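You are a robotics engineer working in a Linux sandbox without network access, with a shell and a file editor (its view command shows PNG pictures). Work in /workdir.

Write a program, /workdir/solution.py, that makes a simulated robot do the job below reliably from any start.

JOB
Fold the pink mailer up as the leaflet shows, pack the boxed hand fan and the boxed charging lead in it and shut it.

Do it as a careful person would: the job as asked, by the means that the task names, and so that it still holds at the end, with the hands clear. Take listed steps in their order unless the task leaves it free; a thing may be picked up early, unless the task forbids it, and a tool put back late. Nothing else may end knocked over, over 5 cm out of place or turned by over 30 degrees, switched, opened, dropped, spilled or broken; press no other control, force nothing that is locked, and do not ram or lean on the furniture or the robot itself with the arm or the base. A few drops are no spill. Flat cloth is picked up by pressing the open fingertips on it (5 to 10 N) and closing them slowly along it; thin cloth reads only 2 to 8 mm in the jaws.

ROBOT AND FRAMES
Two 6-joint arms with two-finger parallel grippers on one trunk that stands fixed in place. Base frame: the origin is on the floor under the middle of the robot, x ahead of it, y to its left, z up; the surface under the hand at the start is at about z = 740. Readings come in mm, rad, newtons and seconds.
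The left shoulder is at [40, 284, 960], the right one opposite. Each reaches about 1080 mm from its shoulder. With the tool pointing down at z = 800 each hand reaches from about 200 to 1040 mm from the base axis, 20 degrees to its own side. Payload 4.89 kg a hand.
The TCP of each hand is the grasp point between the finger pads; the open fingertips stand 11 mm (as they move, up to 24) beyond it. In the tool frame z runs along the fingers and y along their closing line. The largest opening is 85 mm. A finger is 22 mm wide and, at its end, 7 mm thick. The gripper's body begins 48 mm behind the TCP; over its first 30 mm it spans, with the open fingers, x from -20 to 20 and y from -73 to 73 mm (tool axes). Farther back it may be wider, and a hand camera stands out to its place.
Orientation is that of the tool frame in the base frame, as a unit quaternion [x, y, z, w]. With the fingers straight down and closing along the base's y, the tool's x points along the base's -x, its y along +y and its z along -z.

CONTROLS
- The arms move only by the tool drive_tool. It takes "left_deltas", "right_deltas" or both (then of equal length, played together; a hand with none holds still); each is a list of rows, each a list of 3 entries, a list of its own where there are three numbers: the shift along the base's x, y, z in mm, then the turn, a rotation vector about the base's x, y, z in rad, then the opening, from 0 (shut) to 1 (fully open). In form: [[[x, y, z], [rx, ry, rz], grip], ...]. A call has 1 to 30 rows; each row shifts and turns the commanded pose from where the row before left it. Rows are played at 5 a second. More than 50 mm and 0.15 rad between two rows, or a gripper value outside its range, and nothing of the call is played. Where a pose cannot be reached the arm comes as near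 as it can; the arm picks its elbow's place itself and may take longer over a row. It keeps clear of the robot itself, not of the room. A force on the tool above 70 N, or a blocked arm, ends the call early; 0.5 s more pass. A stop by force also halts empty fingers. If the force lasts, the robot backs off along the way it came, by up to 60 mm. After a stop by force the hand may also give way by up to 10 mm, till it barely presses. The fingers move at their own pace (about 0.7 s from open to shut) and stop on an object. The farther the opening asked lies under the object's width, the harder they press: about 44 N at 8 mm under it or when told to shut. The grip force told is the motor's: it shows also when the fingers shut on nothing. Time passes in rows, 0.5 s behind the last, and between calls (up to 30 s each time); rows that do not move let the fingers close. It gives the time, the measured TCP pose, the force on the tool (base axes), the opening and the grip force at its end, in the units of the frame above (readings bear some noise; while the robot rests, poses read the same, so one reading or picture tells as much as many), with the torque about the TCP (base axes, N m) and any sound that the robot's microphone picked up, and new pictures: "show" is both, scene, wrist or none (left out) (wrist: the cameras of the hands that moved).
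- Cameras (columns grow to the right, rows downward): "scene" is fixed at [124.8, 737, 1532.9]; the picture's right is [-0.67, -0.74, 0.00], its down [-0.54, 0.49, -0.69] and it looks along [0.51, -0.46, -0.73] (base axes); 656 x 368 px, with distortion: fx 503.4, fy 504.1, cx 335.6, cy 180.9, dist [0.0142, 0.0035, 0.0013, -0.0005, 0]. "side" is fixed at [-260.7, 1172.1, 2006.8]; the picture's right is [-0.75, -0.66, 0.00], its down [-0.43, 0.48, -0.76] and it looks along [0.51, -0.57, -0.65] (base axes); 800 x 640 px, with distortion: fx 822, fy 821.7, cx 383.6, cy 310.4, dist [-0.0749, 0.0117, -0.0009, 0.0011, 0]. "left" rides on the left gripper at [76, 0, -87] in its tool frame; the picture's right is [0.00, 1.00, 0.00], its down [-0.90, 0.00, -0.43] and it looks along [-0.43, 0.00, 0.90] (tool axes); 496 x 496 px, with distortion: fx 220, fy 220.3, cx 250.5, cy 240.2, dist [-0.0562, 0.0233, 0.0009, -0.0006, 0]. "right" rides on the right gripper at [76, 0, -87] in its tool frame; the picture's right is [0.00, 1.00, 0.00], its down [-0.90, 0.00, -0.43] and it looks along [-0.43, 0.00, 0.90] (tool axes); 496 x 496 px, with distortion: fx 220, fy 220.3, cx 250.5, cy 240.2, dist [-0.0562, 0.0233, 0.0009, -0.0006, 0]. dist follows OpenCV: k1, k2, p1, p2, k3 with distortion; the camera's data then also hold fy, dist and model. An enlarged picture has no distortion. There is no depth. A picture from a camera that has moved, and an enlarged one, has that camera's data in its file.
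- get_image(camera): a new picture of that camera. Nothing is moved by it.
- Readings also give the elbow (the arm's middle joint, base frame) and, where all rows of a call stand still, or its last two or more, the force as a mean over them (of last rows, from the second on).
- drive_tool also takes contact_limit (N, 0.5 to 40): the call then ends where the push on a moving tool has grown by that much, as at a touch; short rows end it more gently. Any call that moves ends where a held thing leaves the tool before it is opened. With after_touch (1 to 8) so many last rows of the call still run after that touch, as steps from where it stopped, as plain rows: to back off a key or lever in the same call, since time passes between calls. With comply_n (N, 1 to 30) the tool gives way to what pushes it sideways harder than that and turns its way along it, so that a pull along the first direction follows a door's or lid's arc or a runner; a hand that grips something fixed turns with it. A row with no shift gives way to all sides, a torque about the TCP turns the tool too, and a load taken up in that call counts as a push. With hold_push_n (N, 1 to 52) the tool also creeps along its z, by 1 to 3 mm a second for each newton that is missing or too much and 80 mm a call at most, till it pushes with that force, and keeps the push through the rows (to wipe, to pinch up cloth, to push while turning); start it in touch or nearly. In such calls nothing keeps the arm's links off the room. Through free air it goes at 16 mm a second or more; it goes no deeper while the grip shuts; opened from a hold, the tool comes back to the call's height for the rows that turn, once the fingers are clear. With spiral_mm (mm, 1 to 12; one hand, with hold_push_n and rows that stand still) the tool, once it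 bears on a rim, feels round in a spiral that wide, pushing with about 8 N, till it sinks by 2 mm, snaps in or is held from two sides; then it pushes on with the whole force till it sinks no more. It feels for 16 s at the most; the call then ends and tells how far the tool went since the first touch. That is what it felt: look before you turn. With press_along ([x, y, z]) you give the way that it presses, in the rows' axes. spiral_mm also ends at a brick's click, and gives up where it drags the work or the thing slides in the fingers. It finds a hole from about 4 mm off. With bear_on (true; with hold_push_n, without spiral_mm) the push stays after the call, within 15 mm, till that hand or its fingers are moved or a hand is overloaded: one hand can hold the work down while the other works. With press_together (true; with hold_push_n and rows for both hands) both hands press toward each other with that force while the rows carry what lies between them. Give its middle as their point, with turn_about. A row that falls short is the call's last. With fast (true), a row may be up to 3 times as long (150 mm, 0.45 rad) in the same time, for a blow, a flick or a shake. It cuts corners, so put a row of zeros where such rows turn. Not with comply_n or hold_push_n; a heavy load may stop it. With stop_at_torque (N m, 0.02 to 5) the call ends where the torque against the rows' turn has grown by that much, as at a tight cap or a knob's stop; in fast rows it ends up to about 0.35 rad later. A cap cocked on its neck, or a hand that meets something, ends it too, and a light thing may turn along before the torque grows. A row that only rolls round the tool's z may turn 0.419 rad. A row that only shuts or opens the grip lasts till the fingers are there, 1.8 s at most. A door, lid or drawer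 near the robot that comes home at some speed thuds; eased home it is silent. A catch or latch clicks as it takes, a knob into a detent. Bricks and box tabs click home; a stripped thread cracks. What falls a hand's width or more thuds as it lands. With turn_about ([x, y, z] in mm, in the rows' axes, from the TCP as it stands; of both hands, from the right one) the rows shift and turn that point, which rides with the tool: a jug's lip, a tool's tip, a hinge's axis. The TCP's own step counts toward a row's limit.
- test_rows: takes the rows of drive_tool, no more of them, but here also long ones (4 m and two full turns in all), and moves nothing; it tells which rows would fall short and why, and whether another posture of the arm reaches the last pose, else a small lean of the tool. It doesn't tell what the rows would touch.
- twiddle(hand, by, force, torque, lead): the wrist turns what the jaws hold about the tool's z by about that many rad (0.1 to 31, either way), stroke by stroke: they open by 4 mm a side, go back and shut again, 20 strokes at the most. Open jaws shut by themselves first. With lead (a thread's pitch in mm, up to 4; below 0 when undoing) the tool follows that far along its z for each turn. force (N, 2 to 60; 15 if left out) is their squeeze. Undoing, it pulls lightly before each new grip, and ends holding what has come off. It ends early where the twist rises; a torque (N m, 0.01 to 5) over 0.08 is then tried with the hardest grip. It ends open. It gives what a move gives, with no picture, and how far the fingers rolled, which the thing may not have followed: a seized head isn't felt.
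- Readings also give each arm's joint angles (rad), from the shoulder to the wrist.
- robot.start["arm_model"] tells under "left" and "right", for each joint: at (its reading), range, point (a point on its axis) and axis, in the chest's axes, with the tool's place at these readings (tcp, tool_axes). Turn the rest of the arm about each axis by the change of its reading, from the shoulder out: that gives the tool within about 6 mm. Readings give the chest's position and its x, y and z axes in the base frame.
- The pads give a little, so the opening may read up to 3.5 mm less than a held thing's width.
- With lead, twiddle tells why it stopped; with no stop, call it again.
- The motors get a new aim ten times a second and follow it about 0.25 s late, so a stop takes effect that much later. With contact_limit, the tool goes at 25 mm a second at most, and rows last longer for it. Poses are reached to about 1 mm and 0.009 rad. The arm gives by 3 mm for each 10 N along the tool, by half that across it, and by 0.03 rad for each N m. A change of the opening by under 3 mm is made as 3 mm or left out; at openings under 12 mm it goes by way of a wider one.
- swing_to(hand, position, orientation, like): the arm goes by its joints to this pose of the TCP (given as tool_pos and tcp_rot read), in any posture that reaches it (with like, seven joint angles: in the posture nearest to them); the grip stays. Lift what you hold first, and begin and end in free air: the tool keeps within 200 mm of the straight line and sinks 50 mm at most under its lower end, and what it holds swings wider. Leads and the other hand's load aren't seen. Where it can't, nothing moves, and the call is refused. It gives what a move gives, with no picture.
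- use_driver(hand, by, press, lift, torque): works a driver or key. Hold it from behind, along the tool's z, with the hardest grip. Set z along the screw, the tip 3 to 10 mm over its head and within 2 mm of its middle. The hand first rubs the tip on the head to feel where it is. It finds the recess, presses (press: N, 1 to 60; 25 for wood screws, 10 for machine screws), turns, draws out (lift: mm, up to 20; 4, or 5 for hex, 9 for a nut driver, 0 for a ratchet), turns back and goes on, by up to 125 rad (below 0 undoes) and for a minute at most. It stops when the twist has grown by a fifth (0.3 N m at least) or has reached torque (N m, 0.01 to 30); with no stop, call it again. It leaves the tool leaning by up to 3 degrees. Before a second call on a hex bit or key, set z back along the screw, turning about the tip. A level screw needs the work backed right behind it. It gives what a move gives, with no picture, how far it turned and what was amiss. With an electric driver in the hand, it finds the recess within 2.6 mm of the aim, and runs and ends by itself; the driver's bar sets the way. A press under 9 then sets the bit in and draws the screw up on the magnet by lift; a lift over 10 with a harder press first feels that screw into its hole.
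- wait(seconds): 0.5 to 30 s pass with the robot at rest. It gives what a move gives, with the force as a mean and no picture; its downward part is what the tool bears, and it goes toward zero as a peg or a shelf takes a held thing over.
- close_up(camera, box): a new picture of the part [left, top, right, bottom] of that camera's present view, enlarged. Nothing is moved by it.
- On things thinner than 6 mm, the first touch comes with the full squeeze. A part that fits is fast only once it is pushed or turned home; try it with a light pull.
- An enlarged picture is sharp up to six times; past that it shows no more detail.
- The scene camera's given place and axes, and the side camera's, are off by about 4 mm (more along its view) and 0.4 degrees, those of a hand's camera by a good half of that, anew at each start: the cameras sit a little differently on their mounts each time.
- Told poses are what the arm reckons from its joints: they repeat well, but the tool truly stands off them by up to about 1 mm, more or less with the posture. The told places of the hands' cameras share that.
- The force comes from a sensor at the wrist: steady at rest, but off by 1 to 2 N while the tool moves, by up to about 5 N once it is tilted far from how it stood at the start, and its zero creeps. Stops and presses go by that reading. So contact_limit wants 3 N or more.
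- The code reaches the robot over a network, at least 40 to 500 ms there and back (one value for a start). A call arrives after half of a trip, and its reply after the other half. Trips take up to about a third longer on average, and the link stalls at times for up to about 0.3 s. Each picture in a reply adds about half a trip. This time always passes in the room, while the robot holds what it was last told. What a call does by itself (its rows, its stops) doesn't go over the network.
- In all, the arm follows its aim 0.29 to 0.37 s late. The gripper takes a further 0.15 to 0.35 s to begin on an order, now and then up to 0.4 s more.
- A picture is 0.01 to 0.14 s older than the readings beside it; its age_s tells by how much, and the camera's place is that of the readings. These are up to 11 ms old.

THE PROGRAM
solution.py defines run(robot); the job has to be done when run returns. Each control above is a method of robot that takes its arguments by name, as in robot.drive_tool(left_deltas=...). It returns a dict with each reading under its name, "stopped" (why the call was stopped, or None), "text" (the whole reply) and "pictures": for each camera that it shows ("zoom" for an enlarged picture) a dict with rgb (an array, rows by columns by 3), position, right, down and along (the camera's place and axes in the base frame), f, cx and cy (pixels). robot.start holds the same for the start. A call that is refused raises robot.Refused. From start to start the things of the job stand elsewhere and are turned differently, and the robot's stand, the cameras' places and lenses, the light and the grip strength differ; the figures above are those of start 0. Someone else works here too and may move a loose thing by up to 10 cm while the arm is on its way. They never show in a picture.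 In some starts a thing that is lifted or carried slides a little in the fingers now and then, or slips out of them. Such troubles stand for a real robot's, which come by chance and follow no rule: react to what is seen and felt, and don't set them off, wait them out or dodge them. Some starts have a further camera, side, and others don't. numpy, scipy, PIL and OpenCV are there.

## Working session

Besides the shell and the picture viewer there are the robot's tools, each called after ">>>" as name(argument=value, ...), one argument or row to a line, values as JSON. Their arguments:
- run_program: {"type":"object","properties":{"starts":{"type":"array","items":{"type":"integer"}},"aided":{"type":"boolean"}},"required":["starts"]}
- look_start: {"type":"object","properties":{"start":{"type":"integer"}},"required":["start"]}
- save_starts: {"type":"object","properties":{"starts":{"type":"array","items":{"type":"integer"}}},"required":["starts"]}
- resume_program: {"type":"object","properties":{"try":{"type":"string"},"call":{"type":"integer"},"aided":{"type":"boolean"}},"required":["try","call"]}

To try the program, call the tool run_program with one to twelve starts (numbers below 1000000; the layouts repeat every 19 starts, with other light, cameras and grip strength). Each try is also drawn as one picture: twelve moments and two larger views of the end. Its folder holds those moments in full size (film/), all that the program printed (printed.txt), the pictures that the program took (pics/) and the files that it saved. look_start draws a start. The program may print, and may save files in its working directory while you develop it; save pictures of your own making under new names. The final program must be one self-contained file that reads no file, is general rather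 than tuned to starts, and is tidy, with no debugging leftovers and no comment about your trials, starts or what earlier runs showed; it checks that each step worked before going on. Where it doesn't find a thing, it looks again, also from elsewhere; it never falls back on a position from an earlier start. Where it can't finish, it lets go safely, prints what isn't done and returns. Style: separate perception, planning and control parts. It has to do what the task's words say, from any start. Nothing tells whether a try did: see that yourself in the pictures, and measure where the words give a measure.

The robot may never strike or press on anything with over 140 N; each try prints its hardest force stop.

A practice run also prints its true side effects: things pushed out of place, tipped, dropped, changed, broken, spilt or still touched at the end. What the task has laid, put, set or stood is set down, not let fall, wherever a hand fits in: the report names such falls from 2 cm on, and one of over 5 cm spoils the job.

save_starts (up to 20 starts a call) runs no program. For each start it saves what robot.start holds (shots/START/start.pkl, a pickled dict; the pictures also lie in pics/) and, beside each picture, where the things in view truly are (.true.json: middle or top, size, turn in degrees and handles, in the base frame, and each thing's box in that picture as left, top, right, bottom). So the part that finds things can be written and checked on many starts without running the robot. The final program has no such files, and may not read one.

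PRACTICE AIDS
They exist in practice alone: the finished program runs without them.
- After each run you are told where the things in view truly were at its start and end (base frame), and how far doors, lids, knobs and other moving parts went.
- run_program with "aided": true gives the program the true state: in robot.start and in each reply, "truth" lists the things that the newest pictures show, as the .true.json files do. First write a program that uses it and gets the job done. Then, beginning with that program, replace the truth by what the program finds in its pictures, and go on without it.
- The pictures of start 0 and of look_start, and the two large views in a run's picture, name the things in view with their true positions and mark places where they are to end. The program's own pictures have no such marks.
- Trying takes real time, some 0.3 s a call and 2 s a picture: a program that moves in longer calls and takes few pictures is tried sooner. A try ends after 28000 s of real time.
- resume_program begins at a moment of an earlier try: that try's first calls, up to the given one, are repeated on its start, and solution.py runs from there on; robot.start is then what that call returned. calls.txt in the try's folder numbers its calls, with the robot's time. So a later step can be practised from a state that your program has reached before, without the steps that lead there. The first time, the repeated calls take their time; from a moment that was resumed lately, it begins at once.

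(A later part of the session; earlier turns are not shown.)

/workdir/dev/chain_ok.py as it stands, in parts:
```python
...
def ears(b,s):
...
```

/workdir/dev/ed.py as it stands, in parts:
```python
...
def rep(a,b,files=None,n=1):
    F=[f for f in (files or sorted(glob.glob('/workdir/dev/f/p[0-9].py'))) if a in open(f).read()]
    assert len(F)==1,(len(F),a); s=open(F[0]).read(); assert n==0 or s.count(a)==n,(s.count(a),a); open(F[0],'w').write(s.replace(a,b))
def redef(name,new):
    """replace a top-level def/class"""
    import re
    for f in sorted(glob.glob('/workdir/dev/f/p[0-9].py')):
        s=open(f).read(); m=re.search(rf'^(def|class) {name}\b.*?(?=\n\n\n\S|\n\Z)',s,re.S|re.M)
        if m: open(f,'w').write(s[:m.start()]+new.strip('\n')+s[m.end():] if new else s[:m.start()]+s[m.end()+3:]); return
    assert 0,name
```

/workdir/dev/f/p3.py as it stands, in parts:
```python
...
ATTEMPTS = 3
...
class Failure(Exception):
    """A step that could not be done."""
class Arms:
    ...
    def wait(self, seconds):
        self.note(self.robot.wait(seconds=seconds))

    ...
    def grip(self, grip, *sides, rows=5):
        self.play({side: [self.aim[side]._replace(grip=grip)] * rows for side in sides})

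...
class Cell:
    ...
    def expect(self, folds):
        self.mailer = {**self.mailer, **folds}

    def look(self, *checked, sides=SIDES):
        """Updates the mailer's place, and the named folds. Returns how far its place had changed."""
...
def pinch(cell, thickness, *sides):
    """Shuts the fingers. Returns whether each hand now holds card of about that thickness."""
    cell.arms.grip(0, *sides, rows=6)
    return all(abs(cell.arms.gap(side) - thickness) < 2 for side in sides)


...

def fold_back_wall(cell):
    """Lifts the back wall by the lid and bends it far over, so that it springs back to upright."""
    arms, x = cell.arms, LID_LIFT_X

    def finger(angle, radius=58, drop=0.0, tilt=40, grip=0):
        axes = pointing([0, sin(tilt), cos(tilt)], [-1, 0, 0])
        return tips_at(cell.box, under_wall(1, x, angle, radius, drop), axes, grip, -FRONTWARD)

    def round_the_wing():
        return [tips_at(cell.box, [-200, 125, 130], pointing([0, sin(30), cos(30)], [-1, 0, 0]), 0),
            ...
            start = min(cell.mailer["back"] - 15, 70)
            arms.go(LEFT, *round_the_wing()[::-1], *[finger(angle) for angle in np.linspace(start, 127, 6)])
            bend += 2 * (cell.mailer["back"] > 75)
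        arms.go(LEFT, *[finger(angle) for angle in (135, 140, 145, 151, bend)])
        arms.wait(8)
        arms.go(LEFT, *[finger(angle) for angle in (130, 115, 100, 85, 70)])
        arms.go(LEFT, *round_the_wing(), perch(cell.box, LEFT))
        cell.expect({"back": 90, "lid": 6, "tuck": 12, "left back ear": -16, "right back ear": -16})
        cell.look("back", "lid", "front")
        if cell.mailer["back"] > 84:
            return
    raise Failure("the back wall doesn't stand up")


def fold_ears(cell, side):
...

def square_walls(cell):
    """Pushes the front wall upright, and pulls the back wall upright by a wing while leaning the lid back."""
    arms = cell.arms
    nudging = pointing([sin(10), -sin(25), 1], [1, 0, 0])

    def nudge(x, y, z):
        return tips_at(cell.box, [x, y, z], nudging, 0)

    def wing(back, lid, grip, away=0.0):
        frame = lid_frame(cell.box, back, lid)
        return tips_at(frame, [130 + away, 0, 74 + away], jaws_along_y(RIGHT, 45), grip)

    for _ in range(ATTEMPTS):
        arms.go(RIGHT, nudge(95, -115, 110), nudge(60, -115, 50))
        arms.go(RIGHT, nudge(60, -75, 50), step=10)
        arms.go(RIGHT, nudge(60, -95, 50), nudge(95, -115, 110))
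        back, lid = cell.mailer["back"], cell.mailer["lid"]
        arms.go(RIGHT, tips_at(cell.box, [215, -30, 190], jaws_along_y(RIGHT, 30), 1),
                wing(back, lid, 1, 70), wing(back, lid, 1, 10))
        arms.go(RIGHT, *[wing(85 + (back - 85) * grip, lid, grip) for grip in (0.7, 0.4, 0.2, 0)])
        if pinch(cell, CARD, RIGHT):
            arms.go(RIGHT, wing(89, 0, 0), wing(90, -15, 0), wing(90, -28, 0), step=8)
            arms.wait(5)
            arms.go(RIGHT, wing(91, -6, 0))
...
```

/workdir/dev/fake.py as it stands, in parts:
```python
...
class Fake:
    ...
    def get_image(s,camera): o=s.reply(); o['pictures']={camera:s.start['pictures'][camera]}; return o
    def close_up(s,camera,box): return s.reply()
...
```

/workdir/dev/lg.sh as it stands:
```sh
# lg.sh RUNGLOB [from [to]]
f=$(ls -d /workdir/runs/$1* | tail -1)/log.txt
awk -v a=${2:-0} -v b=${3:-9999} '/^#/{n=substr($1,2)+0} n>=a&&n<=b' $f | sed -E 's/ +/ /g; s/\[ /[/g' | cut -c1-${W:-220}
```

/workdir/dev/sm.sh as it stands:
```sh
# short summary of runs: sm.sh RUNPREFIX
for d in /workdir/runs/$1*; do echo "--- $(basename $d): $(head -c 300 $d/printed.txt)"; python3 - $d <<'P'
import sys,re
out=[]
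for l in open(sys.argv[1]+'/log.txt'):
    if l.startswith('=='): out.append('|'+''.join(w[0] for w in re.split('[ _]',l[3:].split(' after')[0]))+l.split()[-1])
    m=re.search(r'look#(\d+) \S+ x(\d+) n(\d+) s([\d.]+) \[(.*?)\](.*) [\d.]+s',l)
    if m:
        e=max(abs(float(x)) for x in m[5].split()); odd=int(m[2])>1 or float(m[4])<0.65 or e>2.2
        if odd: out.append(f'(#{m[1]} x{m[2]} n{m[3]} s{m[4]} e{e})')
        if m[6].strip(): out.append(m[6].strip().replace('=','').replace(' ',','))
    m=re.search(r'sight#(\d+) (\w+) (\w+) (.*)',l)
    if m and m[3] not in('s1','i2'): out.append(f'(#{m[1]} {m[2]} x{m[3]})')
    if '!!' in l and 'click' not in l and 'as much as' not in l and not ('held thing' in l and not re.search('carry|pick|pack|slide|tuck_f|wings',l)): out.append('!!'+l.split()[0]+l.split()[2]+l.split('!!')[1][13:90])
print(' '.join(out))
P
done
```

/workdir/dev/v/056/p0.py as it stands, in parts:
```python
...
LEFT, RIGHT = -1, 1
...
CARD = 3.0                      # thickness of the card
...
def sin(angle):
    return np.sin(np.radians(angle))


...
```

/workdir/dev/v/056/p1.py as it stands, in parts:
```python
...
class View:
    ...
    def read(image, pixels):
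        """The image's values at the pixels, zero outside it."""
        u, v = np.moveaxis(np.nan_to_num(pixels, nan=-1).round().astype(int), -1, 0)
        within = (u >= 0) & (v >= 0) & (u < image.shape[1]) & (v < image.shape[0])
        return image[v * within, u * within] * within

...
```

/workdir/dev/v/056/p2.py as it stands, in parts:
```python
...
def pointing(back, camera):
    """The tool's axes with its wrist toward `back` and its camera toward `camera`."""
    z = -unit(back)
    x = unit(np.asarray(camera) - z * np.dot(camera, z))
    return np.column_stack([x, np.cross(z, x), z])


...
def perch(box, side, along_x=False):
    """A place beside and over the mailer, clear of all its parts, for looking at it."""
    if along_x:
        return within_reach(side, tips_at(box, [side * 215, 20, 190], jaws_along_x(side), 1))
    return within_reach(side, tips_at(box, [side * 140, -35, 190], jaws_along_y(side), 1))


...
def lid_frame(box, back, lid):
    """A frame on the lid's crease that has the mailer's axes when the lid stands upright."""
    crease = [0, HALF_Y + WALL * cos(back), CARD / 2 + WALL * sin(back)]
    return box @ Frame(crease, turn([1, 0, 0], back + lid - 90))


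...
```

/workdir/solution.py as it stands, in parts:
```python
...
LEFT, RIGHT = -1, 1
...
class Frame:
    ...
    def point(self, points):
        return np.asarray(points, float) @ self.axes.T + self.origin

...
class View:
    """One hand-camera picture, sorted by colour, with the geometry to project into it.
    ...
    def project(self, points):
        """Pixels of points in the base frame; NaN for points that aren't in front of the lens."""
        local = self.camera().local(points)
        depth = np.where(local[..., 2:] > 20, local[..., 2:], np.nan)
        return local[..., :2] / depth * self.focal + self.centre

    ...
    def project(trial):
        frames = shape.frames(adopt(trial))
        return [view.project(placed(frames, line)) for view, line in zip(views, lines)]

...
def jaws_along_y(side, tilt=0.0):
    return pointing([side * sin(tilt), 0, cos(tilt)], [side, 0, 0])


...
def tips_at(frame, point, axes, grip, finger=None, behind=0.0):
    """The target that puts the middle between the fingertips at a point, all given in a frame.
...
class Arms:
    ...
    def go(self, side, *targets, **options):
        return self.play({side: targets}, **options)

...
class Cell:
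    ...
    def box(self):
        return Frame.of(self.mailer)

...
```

View /workdir/pics/a.png

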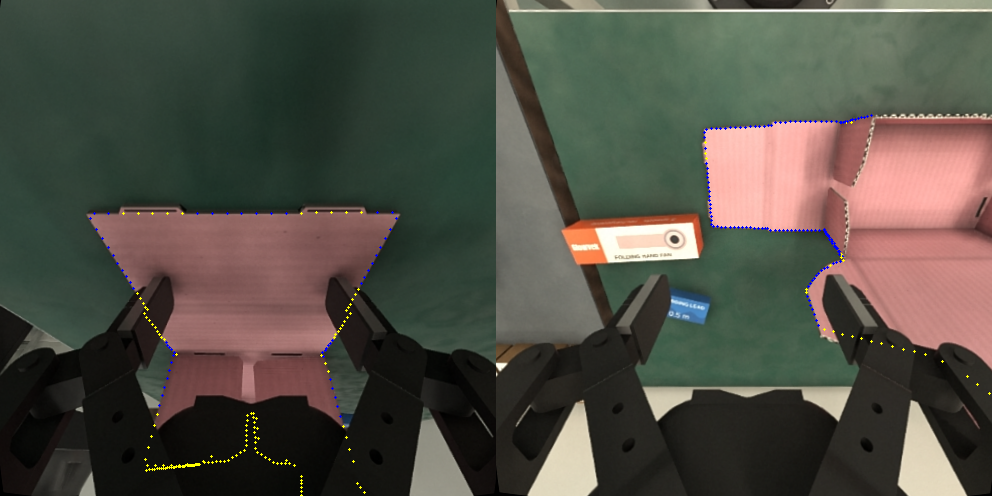

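```bash
cd /workdir; for s in 303 313 300; do echo $s; bash dev/lg.sh 056_start$s 70 82; bash dev/lg.sh 056_start$s 119 134; done
```

```text
303
#70 111 fold_back_wall:1222 L[29 306 4][-1 0 0]g85.2 
#71 112 fold_back_wall:1223 L[29 298 3][0 0 0]g85.2 
#72 119 fold_back_wall:1227 L[29 -110 217][-1 1 1]g85.2 B=82 L=51 T=21
#73 121 fold_back_wall:1229 L[29 -104 176][-1 1 2]g0.0 B=93 T=20
#74 123 fold_back_wall:1230 L[29 35 49][-1 2 3]g0.0 F=86 B=126 L=28 T=14
#75 125 fold_back_wall:1235 L[29 23 37][-3 12 27]g0.0 lB=-8 F=83 B=142 rB=-8 L=18
#76 134 fold_back_wall:1236 lB=-28 F=81 B=148 rB=-28 L=8
#77 136 fold_back_wall:1237 L[29 89 55][-1 0 0]g0.0 lB=-12 B=93 rB=-12 L=22
#78 140 fold_back_wall:1238 L[-141 -33 188][0 0 -1]g82.0 
 look#81 fold_back_wall:1240 x1 n175 s0.55 [1.1 1. 0.3] B=97/93? L=15/22 F=81/81? 0.3s
== fold the ears in after #81
== fold_ears -1 after #81
#82 144 fold_ears:1259 L[-226 -21 109][0 0 0]g0.0 
#120 227 square_walls:1292 R[58 -112 49][0 0 0]g0.0 
#121 229 square_walls:1293 R[58 -73 49][-1 -6 -1]g0.0 F=92
#122 230 square_walls:1294 R[94 -112 109][-1 0 -1]g0.0 F=90
#123 233 square_walls:1296 R[137 78 156][1 -2 1]g84.8 
#124 235 square_walls:1298 R[128 52 146][2 -2 2]g2.9 
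#125 237 pinch:1095 R[128 52 146][1 -2 2]g2.9 
#126 239 square_walls:1300 R[128 104 142][3 1 4]g3.1 B=87 L=-24
#127 245 square_walls:1301 
#128 247 square_walls:1302 R[127 75 150][3 0 2]g2.9 L=-4
#129 249 square_walls:1303 R[130 75 152][1 -1 0]g50.9 
#130 254 square_walls:1304 R[212 25 190][1 1 0]g85.2 
 look#133 square_walls:1306 x1 n190 s0.91 [0.8 0.6 0.2] B=86/87? L=-4/-4? F=88/90? 0.3s
== roll the side walls over after #133
== fold_side_wall 1 after #133
#134 257 approach:1034 R[224 4 92][0 0 1]g85.2 
 look#137 approach:1035 x1 n129 s0.78 [1. 0.6 0.3] 0.1s
313
#70 126 fold_back_wall:1222 L[30 306 4][0 0 0]g85.2 
#71 128 fold_back_wall:1223 L[31 298 3][0 -1 1]g85.2 
#72 135 fold_back_wall:1227 L[29 -111 217][1 0 0]g85.2 B=93 L=40 T=14
#73 137 fold_back_wall:1229 L[29 -103 175][3 0 -1]g0.0 B=106 L=37
#74 139 fold_back_wall:1230 L[30 36 48][4 1 1]g0.0 B=126 L=20 T=10
#75 141 fold_back_wall:1235 L[29 23 36][2 13 24]g0.0 lB=-8 B=142 rB=-8 L=16
#76 150 fold_back_wall:1236 lB=-29 B=148 F=85 rB=-29 L=5
#77 152 fold_back_wall:1237 L[30 90 54][3 -1 -1]g0.0 lB=-12 B=92 rB=-12 L=17
#78 157 fold_back_wall:1238 L[-139 -32 188][0 -1 0]g84.0 
 look#81 fold_back_wall:1240 x1 n243 s0.76 [0.3 0.1 0.1] B=93/92? L=16/17 F=83/85? 0.3s
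== fold the ears in after #81
== fold_ears -1 after #81
#82 162 fold_ears:1259 L[-224 -20 109][1 6 0]g0.0 
#120 253 square_walls:1292 R[59 -115 50][0 0 0]g0.0 
#121 255 square_walls:1293 R[59 -75 50][0 -1 0]g0.0 F=91
#122 257 square_walls:1294 R[94 -115 110][0 0 -1]g0.0 F=89
#123 260 square_walls:1296 R[139 84 158][1 0 0]g84.9 
#124 262 square_walls:1298 R[130 59 149][2 0 3]g2.7 
#125 264 pinch:1095 R[130 59 149][2 0 3]g2.7 
#126 266 square_walls:1300 R[130 103 143][2 4 4]g3.3 B=88 L=-25
#127 272 square_walls:1301 
#128 274 square_walls:1302 R[130 73 151][2 1 3]g2.7 L=-6
#129 277 square_walls:1303 R[132 73 153][1 0 0]g50.7 
#130 281 square_walls:1304 R[214 23 191][0 1 1]g84.9 
 look#133 square_walls:1306 x1 n199 s0.93 [1. -0.4 0.1] B=87/88? L=-5/-4? F=88/89? 0.3s
== roll the side walls over after #133
== fold_side_wall 1 after #133
#134 286 approach:1034 R[226 3 93][0 0 0]g84.9 
 look#137 approach:1035 x1 n148 s0.83 [0.1 -0.4 0.2] 0.1s
300
#70 110 fold_back_wall:1222 L[30 308 3][0 0 -1]g84.7 
#71 111 fold_back_wall:1223 L[30 298 2][0 0 0]g84.7 
#72 117 fold_back_wall:1227 L[30 -111 217][0 -1 1]g85.1 B=112 L=14 T=16
#73 120 fold_back_wall:1229 L[30 -103 175][1 -2 1]g0.0 B=124 L=12
#74 122 fold_back_wall:1230 L[29 36 48][-1 -2 2]g0.0 L=6 T=12
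#75 124 fold_back_wall:1235 L[30 23 36][1 10 24]g0.0 lB=-8 B=142 rB=-8
#76 132 fold_back_wall:1236 lB=-30 B=149 rB=-30 L=4
#77 134 fold_back_wall:1237 L[30 91 54][0 -3 0]g0.0 lB=-13 B=88 rB=-13
#78 138 fold_back_wall:1238 L[-140 -32 188][0 1 0]g82.5 
 look#81 fold_back_wall:1240 x1 n209 s0.71 [-0.2 -0.5 0.3] B=90/88? L=3/5 F=86/87? 0.4s
== fold the ears in after #81
== fold_ears -1 after #81
#82 142 fold_ears:1259 L[-225 -20 109][0 -2 -2]g0.0 
#120 227 square_walls:1292 R[61 -114 50][1 0 -1]g0.0 
#121 228 square_walls:1293 R[61 -74 50][0 0 -1]g0.0 F=91
#122 230 square_walls:1294 R[97 -114 110][0 1 -1]g0.0 F=89
#123 233 square_walls:1296 R[140 110 154][-1 1 1]g84.7 
#124 235 square_walls:1298 R[131 76 150][0 2 0]g2.7 
#125 237 pinch:1095 R[131 76 150][0 2 0]g2.7 
#126 239 square_walls:1300 R[132 104 143][-1 4 5]g3.0 B=87 L=-23
#127 245 square_walls:1301 
#128 246 square_walls:1302 R[131 73 150][0 1 2]g2.7 L=-7
#129 249 square_walls:1303 R[134 74 153][0 1 0]g51.3 
#130 254 square_walls:1304 R[215 23 190][0 0 0]g85.1 
 look#133 square_walls:1306 x1 n198 s0.87 [0.2 -1.2 0.3] B=86/87? L=-8/-7? F=88/89? 0.4s
== roll the side walls over after #133
== fold_side_wall 1 after #133
#134 257 approach:1034 R[227 3 92][0 0 0]g85.1 
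 look#137 approach:1035 x1 n150 s0.86 [0.4 -1.1 0.3] 0.1s
```

```bash
cd /workdir/dev; cat build.py; python3 build.py "(('t',probe),)" 056_start304 104; cat >> ../solution.py <<'EOF'
def probe(cell):
    arms=cell.arms; side=RIGHT; end=1; ims=[]
    def poke(x, y, z=15): return tips_at(cell.box, [side * x, y, z], jaws_along_y(side, 42), 0)
    def snap():
        P=cell.robot.r.get_image(camera='scene')['pictures']['scene']; v=View(P,np.zeros(6),np.ones(3)); u,w=v.project(cell.box.point([140,60,100]))
        o=cell.robot.close_up(camera='scene',box=[int(u-70),int(w-70),int(u+70),int(w+70)]); ims.append(cv2.resize(np.uint8(o['pictures']['zoom']['rgb']),(400,400)))
    arms.go(side, tips_at(cell.box, [side * 225, -20, 110], jaws_along_y(side, 30), 0)); snap()
    arms.go(side, poke(215, end * 110, 55), poke(195, end * 122, 40), poke(150, end * 122)); snap()
    for x,y in ((152, 68), (148, 42), (138, 30), (125, 24), (110, 22), (92, 20)):
        arms.go(side,poke(x,y),step=16); snap()
    cv2.imwrite('probe.png',np.vstack([np.hstack(ims[:4]),np.hstack(ims[4:])])[...,::-1])
EOF
```

```text
"""build.py [steps-expr [RUN CALL]] ; build.py final"""
import sys,glob,pickle,base64
src=''.join(open(f'/workdir/dev/f/p{i}.py').read() for i in range(4)); a=sys.argv[1:]
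if a!=['final']:
    st=None
    if len(a)>1:
        S=pickle.load(open(glob.glob(f'/workdir/runs/{a[1]}*/rec.pkl')[0],'rb'))['states']; d=[s for s in S if s['n']==int(a[2])][0]; print('state',d['name'],d['n']); st=base64.b64encode(pickle.dumps(d,4)).decode()
    src+=f'_END={src.count(chr(10))+1}; _STEPS={(a[0] if a else "STEPS")!r}; _STATE={st!r}\n'+open('/workdir/dev/harness.py').read()
compile(src,'s','exec'); open('/workdir/solution.py','w').write(src)
state fold_ears 104
```

>>> resume_program(
  try="056_start304",
  call=104,
  aided=true,
)

```text
start 304: the program crashed; ended at 192 s after 3 calls; force stops 0; side effects: mailer left inner is still touched; picture: runs/057_start304/film.png
truly, at the start (base frame, mm): pink mailer middle [576.0, 110.0, 741.0], turned -114.0 degrees; boxed hand fan middle [637.0, -236.0, 758.0], turned 93.0 degrees; pink mailer inside top [579.0, 109.0, 743.0], turned -114.0 degrees; boxed charging lead middle [762.0, -195.0, 749.0], turned 73.0 degrees; pink mailer left inner wall middle [669.0, 318.0, 741.0], turned to 0.0 degrees (shut 90.0, open 0.0); pink mailer left wall top middle [652.0, 281.0, 741.0], turned to 0.0 degrees (shut 90.0, open 0.0); pink mailer left outer wall middle [636.0, 244.0, 741.0], turned to -0.0 degrees (shut 90.0, open 0.0); pink mailer left front ear middle [538.0, 276.0, 741.0], turned to -0.0 degrees (shut 90.0, open 0.0); pink mailer left back ear middle [725.0, 191.0, 741.0], turned to 0.0 degrees (shut 90.0, open 0.0); mailer leaflet middle [804.0, 544.0, 873.0], turned -82.0 degrees; electric cross screwdriver middle [563.0, -521.0, 899.0], turned 0.0 degrees; pink mailer right lid wing middle [713.0, -89.0, 741.0], turned to 0.0 degrees (shut 90.0, open 0.0); pink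 mailer front wall middle [481.0, 153.0, 741.0], turned to 0.0 degrees (shut 90.0, open 0.0); pink mailer right back ear middle [614.0, -55.0, 741.0], turned to 0.0 degrees (shut 90.0, open 0.0); pink mailer left lid wing middle [816.0, 140.0, 741.0], turned to 0.0 degrees (shut 90.0, open 0.0); pink mailer right inner wall middle [483.0, -97.0, 741.0], turned to 0.0 degrees (shut 90.0, open 0.0)
truly, at the end (base frame, mm): pink mailer middle [563.0, 125.0, 742.0], turned -90.0 degrees; boxed hand fan middle [637.0, -236.0, 758.0], turned 93.0 degrees; pink mailer inside top [567.0, 125.0, 743.0], turned -90.0 degrees; boxed charging lead middle [762.0, -195.0, 749.0], turned 73.0 degrees; pink mailer left inner wall middle [562.0, 353.0, 741.0], turned to 0.6 degrees (shut 90.0, open 0.0); pink mailer left wall top middle [563.0, 312.0, 741.0], turned to -0.5 degrees (shut 90.0, open 0.0); pink mailer left outer wall middle [563.0, 271.0, 741.0], turned to -0.0 degrees (shut 90.0, open 0.0); pink mailer left front ear middle [524.0, 230.0, 780.0], turned to 90.1 degrees (shut 90.0, open 0.0); pink mailer left back ear middle [610.0, 230.0, 784.0], turned to 91.1 degrees (shut 90.0, open 0.0); pink mailer right inner wall middle [564.0, -102.0, 742.0], turned to 0.7 degrees (shut 90.0, open 0.0); pink mailer right wall top middle [564.0, -61.0, 742.0], turned to -0.7 degrees (shut 90.0, open 0.0); pink mailer right lid wing middle [640.0, 0.0, 879.0], turned to 0.1 degrees (shut 90.0, open 0.0); pink mailer right front ear middle [486.0, -9.0, 777.0], turned to -17.0 degrees (shut 90.0, open 0.0); pink mailer right outer wall middle [564.0, -21.0, 742.0], turned to 0.1 degrees (shut 90.0, open 0.0); pink mailer left lid wing middle [640.0, 251.0, 879.0], turned to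 -0.2 degrees (shut 90.0, open 0.0); pink mailer right back ear middle [646.0, -9.0, 775.0], turned to -11.5 degrees (shut 90.0, open 0.0)
truly, parts that move: pink mailer left inner wall turns from 90 (shut) to 0 (open) degrees: 0 at the start, 0 to 0.6 on the way, 0.6 at the end; pink mailer left wall top turns from 90 (shut) to 0 (open) degrees: 0 at the start, -0.5 to 0.7 on the way, -0.5 at the end; pink mailer left outer wall turns from 90 (shut) to 0 (open) degrees: -0 at the start, -0.9 to 0.1 on the way, -0 at the end; pink mailer left front ear turns from 90 (shut) to 0 (open) degrees: -0 at the start, -36.5 to 153 on the way, 90.1 at the end; pink mailer left back ear turns from 90 (shut) to 0 (open) degrees: 0 at the start, -27.8 to 154.8 on the way, 91.1 at the end; pink mailer right lid wing turns from 90 (shut) to 0 (open) degrees: 0 at the start, 0 to 0.1 on the way, 0.1 at the end; pink mailer front wall turns from 90 (shut) to 0 (open) degrees: 0 at the start, 0 to 149.2 on the way, 86 at the end; pink mailer right back ear turns from 90 (shut) to 0 (open) degrees: 0 at the start, -27.8 to 0.1 on the way, -11.5 at the end
Traceback (most recent call last):
  File "solution.py", line 1846, in run
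    Cell=make; STEPS=eval(_STEPS); _run(spy)
                                   ~~~~^^^^^
  File "solution.py", line 1728, in run
    step(cell)
    ~~~~^^^^^^
  File "solution.py", line 1878, in probe
    arms.go(side, tips_at(cell.box, [side * 225, -20, 110], jaws_along_y(side, 30), 0)); snap()
                                                                                         ~~~~^^
  File "solution.py", line 1877, in snap
    o=cell.robot.close_up(camera='scene',box=[int(u-70),int(w-70),int(u+70),int(w+70)]); ims.append(cv2.resize(np.uint8(o['pictures']['zoom']['rgb']),(400,400)))
  File "solution.py", line 1787, in call
    log(f"#{s.n} {o['time']:.0f}",c[0] if c else '',*H,ch,*(['!!',str(ex)[:150]] if ex and not (c and 'contact_limit' in k and 'pry' in c[0]) else []))
                  ~^^^^^^^^
KeyError: 'time'
```

```bash
cd /workdir; sed -i 's/cell.robot.close_up/cell.robot.r.close_up/' solution.py
```

```text
(no output)
```

>>> resume_program(
  try="056_start304",
  call=104,
  aided=true,
)

```text
start 304: the program ran to its end; ended at 212 s after 28 calls; force stops 0; side effects: none; picture: runs/058_start304/film.png
truly, at the start (base frame, mm): pink mailer middle [576.0, 110.0, 741.0], turned -114.0 degrees; boxed hand fan middle [637.0, -236.0, 758.0], turned 93.0 degrees; pink mailer inside top [579.0, 109.0, 743.0], turned -114.0 degrees; boxed charging lead middle [762.0, -195.0, 749.0], turned 73.0 degrees; pink mailer left inner wall middle [669.0, 318.0, 741.0], turned to 0.0 degrees (shut 90.0, open 0.0); pink mailer left wall top middle [652.0, 281.0, 741.0], turned to 0.0 degrees (shut 90.0, open 0.0); pink mailer left outer wall middle [636.0, 244.0, 741.0], turned to -0.0 degrees (shut 90.0, open 0.0); pink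 mailer left front ear middle [538.0, 276.0, 741.0], turned to -0.0 degrees (shut 90.0, open 0.0); pink mailer left back ear middle [725.0, 191.0, 741.0], turned to 0.0 degrees (shut 90.0, open 0.0); mailer leaflet middle [804.0, 544.0, 873.0], turned -82.0 degrees; electric cross screwdriver middle [563.0, -521.0, 899.0], turned 0.0 degrees; pink mailer right lid wing middle [713.0, -89.0, 741.0], turned to 0.0 degrees (shut 90.0, open 0.0); pink mailer front wall middle [481.0, 153.0, 741.0], turned to 0.0 degrees (shut 90.0, open 0.0); pink mailer right back ear middle [614.0, -55.0, 741.0], turned to 0.0 degrees (shut 90.0, open 0.0); pink mailer left lid wing middle [816.0, 140.0, 741.0], turned to 0.0 degrees (shut 90.0, open 0.0); pink mailer right inner wall middle [483.0, -97.0, 741.0], turned to 0.0 degrees (shut 90.0, open 0.0)
truly, at the end (base frame, mm): pink mailer middle [568.0, 154.0, 741.0], turned -87.0 degrees; boxed hand fan middle [637.0, -236.0, 758.0], turned 93.0 degrees; pink mailer inside top [572.0, 154.0, 743.0], turned -87.0 degrees; boxed charging lead middle [762.0, -195.0, 749.0], turned 73.0 degrees; pink mailer right lid wing middle [649.0, 36.0, 876.0], turned to 31.6 degrees (shut 90.0, open 0.0); pink mailer left inner wall middle [558.0, 381.0, 742.0], turned to 0.3 degrees (shut 90.0, open 0.0); pink mailer left wall top middle [560.0, 340.0, 742.0], turned to 0.3 degrees (shut 90.0, open 0.0); pink mailer right back ear middle [629.0, 37.0, 785.0], turned to 61.0 degrees (shut 90.0, open 0.0); pink mailer right wall top middle [577.0, -33.0, 742.0], turned to -0.5 degrees (shut 90.0, open 0.0); pink mailer left lid wing middle [653.0, 283.0, 877.0], turned to -0.2 degrees (shut 90.0, open 0.0); pink mailer left outer wall middle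 [562.0, 300.0, 742.0], turned to 0.2 degrees (shut 90.0, open 0.0); pink mailer right outer wall middle [575.0, 8.0, 742.0], turned to 0.5 degrees (shut 90.0, open 0.0); pink mailer right inner wall middle [579.0, -73.0, 742.0], turned to 0.3 degrees (shut 90.0, open 0.0); pink mailer right front ear middle [497.0, 17.0, 777.0], turned to -17.0 degrees (shut 90.0, open 0.0); pink mailer left back ear middle [615.0, 260.0, 786.0], turned to 90.8 degrees (shut 90.0, open 0.0); pink mailer left front ear middle [525.0, 257.0, 780.0], turned to 89.9 degrees (shut 90.0, open 0.0)
truly, parts that move: pink mailer left inner wall turns from 90 (shut) to 0 (open) degrees: 0 at the start, 0 to 0.7 on the way, 0.3 at the end; pink mailer left wall top turns from 90 (shut) to 0 (open) degrees: 0 at the start, -0.6 to 0.3 on the way, 0.3 at the end; pink mailer left outer wall turns from 90 (shut) to 0 (open) degrees: -0 at the start, -0 to 1.7 on the way, 0.2 at the end; pink mailer left front ear turns from 90 (shut) to 0 (open) degrees: -0 at the start, -0 to 90.1 on the way, 89.9 at the end; pink mailer left back ear turns from 90 (shut) to 0 (open) degrees: 0 at the start, 0 to 91.1 on the way, 90.8 at the end; pink mailer right lid wing turns from 90 (shut) to 0 (open) degrees: 0 at the start, 0 to 61.9 on the way, 31.6 at the end; pink mailer front wall turns from 90 (shut) to 0 (open) degrees: 0 at the start, 0 to 0 on the way, 0 at the end; pink mailer right back ear turns from 90 (shut) to 0 (open) degrees: 0 at the start, -11.5 to 111.4 on the way, 61 at the end
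The mailer is folded, packed and shut.
```

View /workdir/runs/058_start304/probe.png

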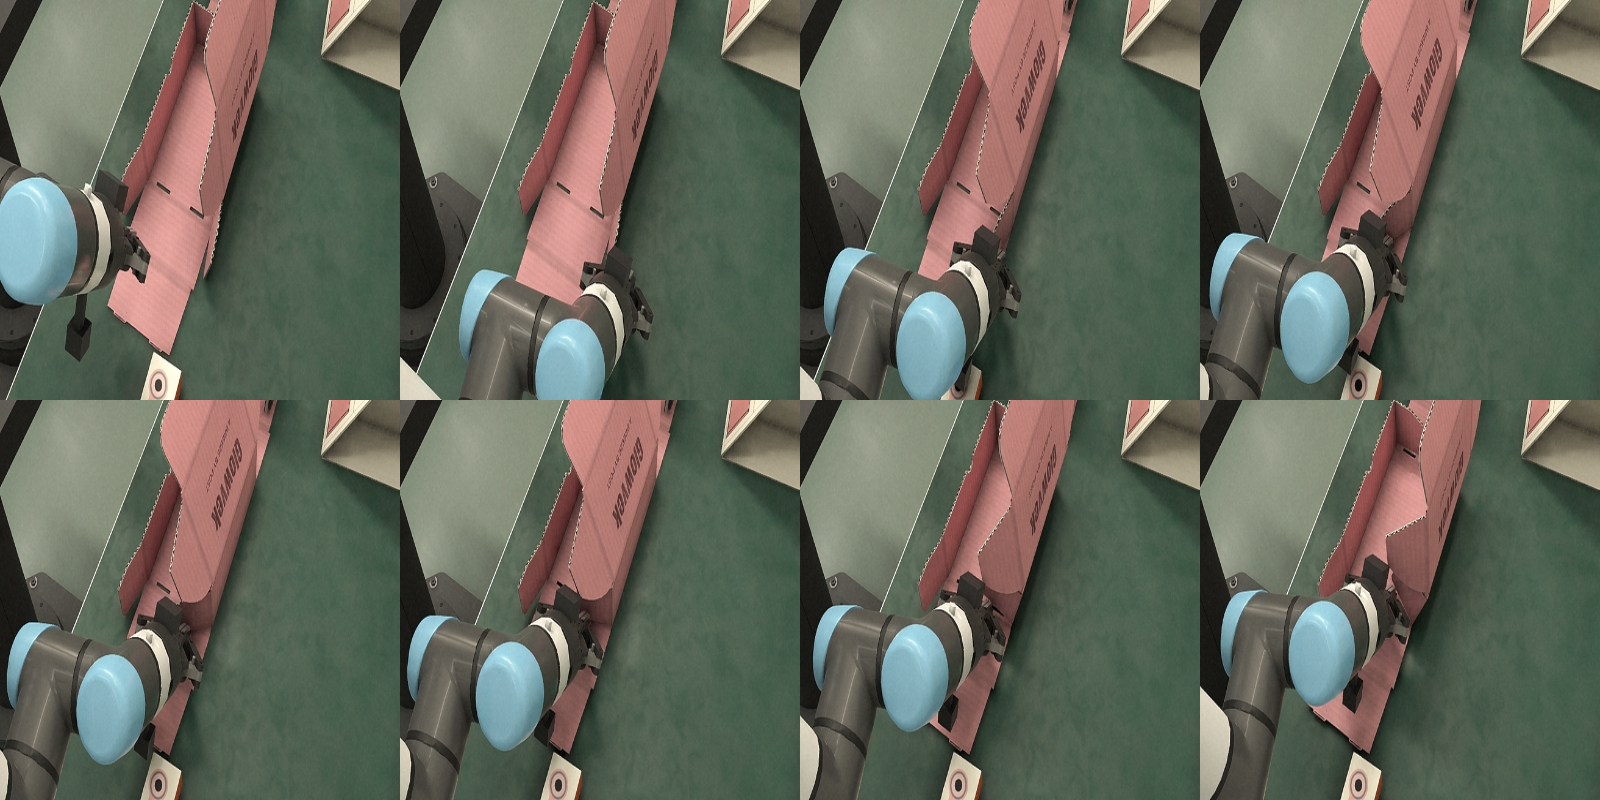

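```bash
cd /workdir; bash dev/lg.sh 058_start304; grep -lE "[lr]G=[1-9][0-9]" runs/05[36]*/log.txt | while read f; do echo $f $(grep -E "fold_ears.*[lr]G=" $f | sed -E 's/ +/ /g' | cut -c1-120); done
```

```text
#105 191 run:1728 R[225 -19 110][0 1 0]g0.0 x=563 y=125 yaw=-90 z=742 lF=90 lB=91 F=86 rB=-12 L=24 B=75 rF=-17 T=13 fan[637 -236 758 93 0] lead[762 -195 749 73 0]
#106 194 run:1728 R[149 123 15][0 0 0]g0.0 
#107 196 run:1728 R[152 68 15][0 1 -1]g0.0 rB=15
#108 197 run:1728 R[148 42 15][1 2 -1]g0.0 rB=41
#109 199 run:1728 R[139 31 15][1 1 -1]g0.0 rB=59
#110 200 run:1728 R[127 25 17][6 1 2]g0.0 rG=4 rB=74 B=91
#111 202 run:1728 R[112 23 16][6 0 1]g0.0 z=745 tilt=2 lW=2 rG=37 rB=92 B=76 rW=-4
#112 204 run:1728 R[94 20 15][4 0 0]g0.0 rG=62 rB=111 B=69
#113 206 clear_hand:1704 L[-213 2 5][6 -6 34]g86.1 
#114 208 clear_hand:1706 L[-211 2 99][1 -1 0]g85.3 x=566 y=152 z=743 rG=32 rB=80 rW=-2
#115 211 clear_hand:1704 R[121 6 15][1 0 -1]g16.9 x=571 y=154 yaw=-87 rB=78
#116 212 clear_hand:1706 R[168 6 107][0 1 -1]g16.9 x=568 z=741 tilt=0 lW=0 rB=61 rW=0
runs/053_start205/log.txt
runs/053_start206/log.txt
runs/053_start207/log.txt
runs/053_start208/log.txt
runs/053_start209/log.txt
runs/053_start210/log.txt
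runs/053_start211/log.txt
runs/053_start213/log.txt
runs/053_start216/log.txt
runs/053_start217/log.txt
runs/056_start215/log.txt
runs/056_start300/log.txt
runs/056_start301/log.txt
runs/056_start302/log.txt
runs/056_start303/log.txt
runs/056_start304/log.txt #107 196 fold_ears:1263 R[94 20 16][4 1 0]g0.0 z=744 tilt=2 lW=2 rG=61 rB=111 B=68 rW=-2 #108 198 fold_ears:1265 R[196 6 40][ 0 0 -1]g0.0 z=742 tilt=0 lW=-0 rG=28 rB=55 rW=0
runs/056_start305/log.txt
runs/056_start306/log.txt
runs/056_start307/log.txt
runs/056_start308/log.txt
runs/056_start313/log.txt
runs/056_start314/log.txt
```

```bash
cd /workdir/dev; cat ed.py; cat > /tmp/e.py <<'EOF'
exec(open('/workdir/dev/ed.py').read())
redef('square_walls','''def square_walls(cell):
    """Sets the front and back walls upright again; sweeping the ears in has pushed them outward."""
    nudging = pointing([sin(10), -sin(25), 1], [1, 0, 0])

    def nudge(x, y, z):
        return tips_at(cell.box, [x, y, z], nudging, 0)

    for _ in range(ATTEMPTS):
        cell.arms.go(RIGHT, nudge(95, -115, 110), nudge(60, -115, 50))
        cell.arms.go(RIGHT, nudge(60, -75, 50), step=10)
        cell.arms.go(RIGHT, nudge(60, -95, 50), nudge(95, -115, 110))
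        cell.expect({"front": 88})
        if lean_lid_back(cell, RIGHT) and cell.mailer["front"] > 83:
            return
    raise Failure("the front and back walls don't stand square")
''')
rep('''def fold_back_wall(cell):
''','''def lean_lid_back(cell, side):
    """Pinches a wing, holds the back wall upright by it and bends the lid back. True if they stay so."""
    arms, back, lid = cell.arms, cell.mailer["back"], cell.mailer["lid"]

    def wing(back, lid, grip, away=0.0):
        frame = lid_frame(cell.box, back, lid)
        return tips_at(frame, [side * (130 + away), 0, 74 + away], jaws_along_y(side, 45), grip)

    arms.go(side, tips_at(cell.box, [side * 215, -30, 190], jaws_along_y(side, 30), 1),
            wing(back, lid, 1, 70), wing(back, lid, 1, 10))
    arms.go(side, *[wing(85 + (back - 85) * grip, lid, grip) for grip in (0.7, 0.4, 0.2, 0)])
    held = pinch(cell, CARD, side)
    if held:
        arms.go(side, wing(89, 0, 0), wing(90, -15, 0), wing(90, -28, 0), step=8)
        arms.wait(5)
        arms.go(side, wing(91, -6, 0))
    arms.grip(0.6, side)
    arms.go(side, wing(91, -6, 0.6, 70), perch(cell.box, side, along_x=True))
    cell.expect({"back": 88, "lid": -6})
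    cell.look("back", "lid", "front")
    return held and cell.mailer["back"] > 83 and cell.mailer["lid"] < 10


def fold_back_wall(cell):
''')
rep('''        cell.look("back", "lid", "front")
        if cell.mailer["back"] > 84:
            return
    raise Failure("the back wall doesn't stand up")''','''        cell.look("back", "lid", "front")
        # A lid that leans over the floor would have its wings in the way of the hands at the ears.
        lid_clear = cell.mailer["back"] + cell.mailer["lid"] < 102
        if cell.mailer["back"] > 84 and (lid_clear or lean_lid_back(cell, LEFT)):
            return
    raise Failure("the back wall doesn't stand up")''')
EOF
python3 /tmp/e.py; python3 build.py; cd ..; grep -h -E "look#.* fold_back_wall" runs/05[3-6]*/log.txt | sed -E 's/ +/ /g' | awk '{print $(NF-3),$(NF-2)}' | tr '\n' ';'; bash dev/sm.sh 056 | cut -c1-200 | head -60
```

```text
import glob
def rep(a,b,files=None,n=1):
    F=[f for f in (files or sorted(glob.glob('/workdir/dev/f/p[0-9].py'))) if a in open(f).read()]
    assert len(F)==1,(len(F),a); s=open(F[0]).read(); assert n==0 or s.count(a)==n,(s.count(a),a); open(F[0],'w').write(s.replace(a,b))
def redef(name,new):
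    """replace a top-level def/class"""
    import re
    for f in sorted(glob.glob('/workdir/dev/f/p[0-9].py')):
        s=open(f).read(); m=re.search(rf'^(def|class) {name}\b.*?(?=\n\n\n\S|\n\Z)',s,re.S|re.M)
        if m: open(f,'w').write(s[:m.start()]+new.strip('\n')+s[m.end():] if new else s[:m.start()]+s[m.end()+3:]); return
    assert 0,name
B=88/88? L=2/2;B=88/88? L=0/1;B=89/88? L=-1/1;B=89/88? L=3/5;B=89/89? L=4/4;B=88/88? L=1/2;B=90/89? L=4/6;B=88/88? L=2/2;B=90/89? L=3/5;B=89/89? L=7/8;B=89/89? L=-1/1;B=6/-0 L=-10/0?;B=89/88? L=4/5;B=1/-0 L=-2/0?;B=89/89? L=-1/0;B=89/88? L=-1/0;B=90/88? L=3/5;B=89/89? L=-1/0;B=1/0? L=-1/-0?;B=90/89? L=1/2;B=97/93? L=15/22;B=95/92? L=17/22;B=89/89? L=-0/1;B=90/90? L=4/6;B=88/88? L=0/1;B=88/88? L=1/2;B=93/92? L=16/17;B=89/88? L=1/2;--- 056_start215: The mailer is folded, packed and shut.
|ftm#0 |ftfwu#8 F87/88 |mrtf#37 |ftbwu#50 B89/88?,L-1/0,F86/87? |ftei#81 |fe-#81 B71/71?,L0/0,F88/88?,lB91/90,lF90/90 |fe1#105 B73/72?,L-0/0,F88/88?,rB91/89,rF91/90 |sw#120 B87/87?,L-7/-7?,F87/89? |rt
--- 056_start300: The mailer is folded, packed and shut.
|ftm#0 |ftfwu#8 F87/88 |mrtf#37 |ftbwu#50 B90/88?,L3/5,F86/87? |ftei#81 |fe-#81 B71/70?,L4/5,F87/88?,lB91/90,lF90/91 |fe1#104 B72/73?,L4/5,F88/89?,rB90/89,rF90/90 |sw#119 B86/87?,L-8/-7?,F88/89? |rtsw
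--- 056_start301: The mailer is folded, packed and shut.
|ftm#0 |ftfwu#8 F86/87 |mrtf#37 |ftbwu#50 B89/89?,L-1/0,F84/84? |ftei#81 |fe-#81 B76/75?,L-1/0,F87/87?,lB90/89,lF90/91 |fe1#104 B75/75?,L0/0,F87/88?,rB91/89,rF90/91 |sw#119 B88/87?,L-7/-7?,F87/88? |rt
--- 056_start302: The mailer is folded, packed and shut.
|ftm#0 |ftfwu#8 F88/89 |mrtf#37 |ftbwu#50 B1/0?,L-1/-0?,F88/89 B90/89?,L1/2,F85/85? |ftei#103 |fe-#103 B74/74?,L2/2,F89/89?,lB91/89,lF90/92 |fe1#126 B73/72?,L2/2,F88/89?,rB91/90,rF90/90 |sw#141 B88/85
--- 056_start303: The mailer is folded, packed and shut.
|ftm#0 |ftfwu#8 F88/89 |mrtf#37 |ftbwu#50 (#81 x1 n175 s0.55 e1.1) B97/93?,L15/22,F81/81? |ftei#81 |fe-#81 B69/69?,L23/24,F89/89?,lB91/90,lF90/91 |fe1#104 B75/75?,L24/24,F83/84?,rB91/92,rF91/91 |sw#11
--- 056_start304: Stopped: the front and back walls don't stand square. Not done: fold the ears in; roll the side walls over; find the goods; pack the boxed charging lead; pack the boxed hand fan; ben
|ftm#0 |ftfwu#8 F88/88 |mrtf#37 |ftbwu#50 (#81 x1 n188 s0.60 e0.3) B95/92?,L17/22,F83/83? |ftei#81 |fe-#81 B74/75?,L23/24,F86/86?,lB91/91,lF90/90 |fe1#104 B67/67?,L22/23,F87/87?,rB91/86,rF90/90 |sw#11
--- 056_start305: The mailer is folded, packed and shut.
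|ftm#0 |ftfwu#8 F87/87 |mrtf#37 |ftbwu#50 (#59 x1 n127 s0.63 e0.6) B89/89?,L-0/1,F86/86? |ftei#81 |fe-#81 B74/73?,L-0/1,F87/88?,lB91/89,lF90/91 |fe1#104 B72/72?,L1/0,F85/85?,rB91/89,rF91/91 |sw#119 B8
--- 056_start306: The mailer is folded, packed and shut.
|ftm#0 |ftfwu#8 F88/88 |mrtf#37 |ftbwu#50 B90/90?,L4/6,F83/84? |ftei#81 |fe-#81 B73/73?,L5/6,F86/86?,lB91/89,lF90/93 |fe1#104 B68/68?,L6/6,F85/86?,rB91/89,rF90/90 |sw#119 B87/68?,L-7/-8?,F88/89? |rtsw
--- 056_start307: The mailer is folded, packed and shut.
|ftm#0 |ftfwu#8 F86/87 |mrtf#37 |ftbwu#50 B88/88?,L0/1,F87/87? |ftei#81 |fe-#81 B68/68?,L-3/0?,F79/78,lB90/88,lF91/90 |fe1#104 B74/74?,L-1/0,F85/86?,rB91/89,rF90/91 |sw#119 B87/87?,L-7/-7?,F87/88? |rt
--- 056_start308: The mailer is folded, packed and shut.
|ftm#0 |ftfwu#8 F86/87 |mrtf#37 |ftbwu#50 B88/88?,L1/2,F85/86? |ftei#81 |fe-#81 B73/73?,L2/2,F87/87?,lB91/89,lF90/90 |fe1#104 B74/74?,L1/2,F84/85?,rB91/89,rF89/91 |sw#119 B87/88?,L-7/-8?,F87/88? |rtsw
--- 056_start313: The mailer is folded, packed and shut.
|ftm#0 |ftfwu#8 F88/88 |mrtf#37 |ftbwu#50 B93/92?,L16/17,F83/85? |ftei#81 |fe-#81 B74/74?,L17/18,F88/89?,lB91/90,lF90/94 |fe1#104 B75/74?,L17/18,F88/89?,rB90/90,rF90/91 |sw#119 B87/88?,L-5/-4?,F88/89?
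--- 056_start314: The mailer is folded, packed and shut.
|ftm#0 |ftfwu#8 F86/87 |mrtf#37 |ftbwu#50 (#59 x1 n137 s0.53 e1.1) B89/88?,L1/2,F86/86? |ftei#81 |fe-#81 B71/71?,L2/2,F87/88?,lB91/89,lF90/90 |fe1#104 B70/70?,L3/2,F87/88?,rB91/89,rF90/91 |sw#119 B87/
```

```bash
cd /workdir; bash dev/lg.sh 056_start302 60 96; bash dev/lg.sh 056_start314 216 300 | grep -vE "travel|look#"
```

```text
#60 92 approach:1034 L[31 305 93][0 -1 0]g85.2 
 look#63 approach:1035 x1 n182 s0.91 [0.6 1.4 -0.2] 0.1s
#64 96 pry:1135 L[30 305 7][0 0 1]g85.2 
#65 100 pry:1137 L[30 304 2][0 1 1]g85.2 
#66 101 pry:1143 L[30 297 2][0 2 3]g85.2 
#67 102 pry:1146 L[29 297 2][-1 12 1]g85.5 
#68 104 pry:1147 L[29 268 77][1 0 0]g85.2 x=603 T=11
#69 106 pry:1148 L[30 307 7][0 0 0]g85.2 
#70 107 fold_back_wall:1222 L[30 307 4][0 0 0]g85.2 
#71 108 fold_back_wall:1223 L[29 298 3][0 0 0]g85.2 
#72 115 fold_back_wall:1227 L[28 -109 217][0 0 0]g85.2 
#73 117 fold_back_wall:1229 L[28 -103 174][0 -2 1]g0.0 
#74 119 fold_back_wall:1230 L[29 36 48][0 -1 0]g0.0 
#75 121 fold_back_wall:1235 L[29 17 26][0 -1 0]g0.0 
#76 129 fold_back_wall:1236 
#77 131 fold_back_wall:1237 L[29 90 55][0 -1 0]g0.0 T=13
#78 136 fold_back_wall:1238 L[-141 -32 189][0 0 0]g84.8 
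 look#81 fold_back_wall:1240 x1 n285 s0.86 [0.1 1.3 0.1] B=1/0? L=-1/-0? F=88/89 0.3s
#82 141 approach:1034 L[28 305 92][0 0 0]g84.8 
 look#85 approach:1035 x1 n158 s0.79 [0.4 1.3 0.2] 0.1s
#86 144 pry:1135 L[27 305 6][0 0 1]g84.8 
#87 147 pry:1137 L[28 306 2][-1 0 2]g85.2 
#88 150 pry:1143 L[28 296 2][0 1 2]g85.2 
#89 151 pry:1146 L[29 294 2][1 10 2]g85.2 
#90 153 pry:1147 L[28 267 77][-1 7 1]g85.2 B=4 L=11 T=36
#91 155 pry:1148 L[28 305 5][0 0 0]g84.8 B=0 L=-0 T=14
#92 156 fold_back_wall:1222 L[28 304 4][0 0 0]g84.8 
#93 157 fold_back_wall:1223 L[28 296 2][0 0 0]g84.8 
#94 164 fold_back_wall:1227 L[29 -113 217][0 0 0]g85.2 B=114 L=11 T=18
#95 166 fold_back_wall:1229 L[30 -106 174][0 -1 1]g0.0 B=126 L=8
#96 168 fold_back_wall:1230 L[28 33 48][-1 0 2]g0.0 L=3 T=15
 sight#219 lead s1 [322.6 301.9 9. ] [-12.6 0. 0. ] [1. 1.5 0. ] n98 s0.98 0.1s
 sight#222 fan s1 [421.6 106.2 18. ] [-22.7 0. 0. ] [1.5 0. 0. ] n138 s0.98 0.2s
#224 450 approach:1034 L[-105 -15 111][-1 1 0]g51.2 
#228 456 slide:1108 L[-106 -16 52][0 0 1]g51.2 
#229 459 pinch:1095 L[-105 -15 48][0 0 1]g9.6 lI=88
#230 462 slide:1111 L[-106 -16 48][0 0 0]g9.6 x=648 y=98
#231 464 let_go:1087 L[-105 -16 50][0 0 1]g34.5 
#232 466 let_go:1088 L[-105 -15 92][0 1 0]g34.5 
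#237 472 make_room_to_pack:1549 L[-216 20 191][1 0 0]g85.2 
== pack the boxed charging lead after #237
 sight#245 lead i2 [230.4 262.6 10.3] [-12.7 0. 0. ] [0.3 0.3 1.3] n169 s0.92 1.2s
== pick_up after #245
#249 491 pick_up:1465 R[231 260 67][0 0 1]g85.2 lead[877 -138 749 -105 0]
#250 494 pick_up:1466 R[231 261 17][0 1 2]g85.2 lead[859 -142 749 -106 0]
#251 501 pick_up:1468 R[231 262 10][1 0 12]g18.9 lead[889 -150 749 -103 0]
#252 503 carry:1483 R[231 261 102][0 0 0]g0.0 lead[886 -149 749 -102 0]
#253 506 release:1517 R[231 261 106][0 0 0]g55.2 
#254 507 release:1519 R[230 261 170][0 0 0]g55.2 
 sight#262 lead i2 [247.9 239.9 9.9] [-11.9 0. 0. ] [0.5 -0.2 0.9] n182 s0.94 1.2s
== pick_up after #262
#266 525 pick_up:1465 R[248 238 66][0 0 0]g85.2 
#267 528 pick_up:1466 R[248 238 17][0 0 0]g85.2 
#268 531 pick_up:1468 R[248 238 6][0 0 3]g43.9 
#269 533 carry:1483 R[248 238 104][0 0 0]g43.9 lead[886 -149 847 -102 0]
#270 536 carry:1483 R[247 -17 105][0 0 0]g43.9 lead[631 -149 848 -90 0]
#273 540 carry:1483 R[-1 -2 92][0 0 0]g43.9 lead[646 99 835 -90 0]
#274 545 carry:1483 R[-1 -1 9][0 1 1]g43.9 lead[647 99 752 -90 0] !! {'stopped': "stopped in row 18 (right hand): the force on the tool changed by as much as was asked; the commanded pose now lies on the row's line, as 
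#275 547 release:1517 R[-1 -1 11][0 0 1]g55.2 
#276 549 release:1519 R[0 -1 116][0 0 0]g55.2 
 sight#284 lead i2 [-0.4 0.9 10.8] [0.3 0. 0. ] [0.8 0.6 -1.2] n148 s0.85 1.3s
#285 567 pack_lead:1569 R[0 -42 90][0 0 0]g51.2 
#286 572 pack_lead:1570 R[0 -42 8][0 0 0]g51.2 
#287 573 pack_lead:1571 R[0 -1 8][0 0 0]g51.2 F=89 lead[681 99 752 -90 0]
#288 575 pack_lead:1572 R[0 -17 99][0 0 0]g51.2 
 sight#296 lead i2 [-0.7 35.6 10.5] [0.2 0. 0. ] [1.6 0.9 -1.5] n137 s0.82 1.3s
== pack the boxed hand fan after #296
```

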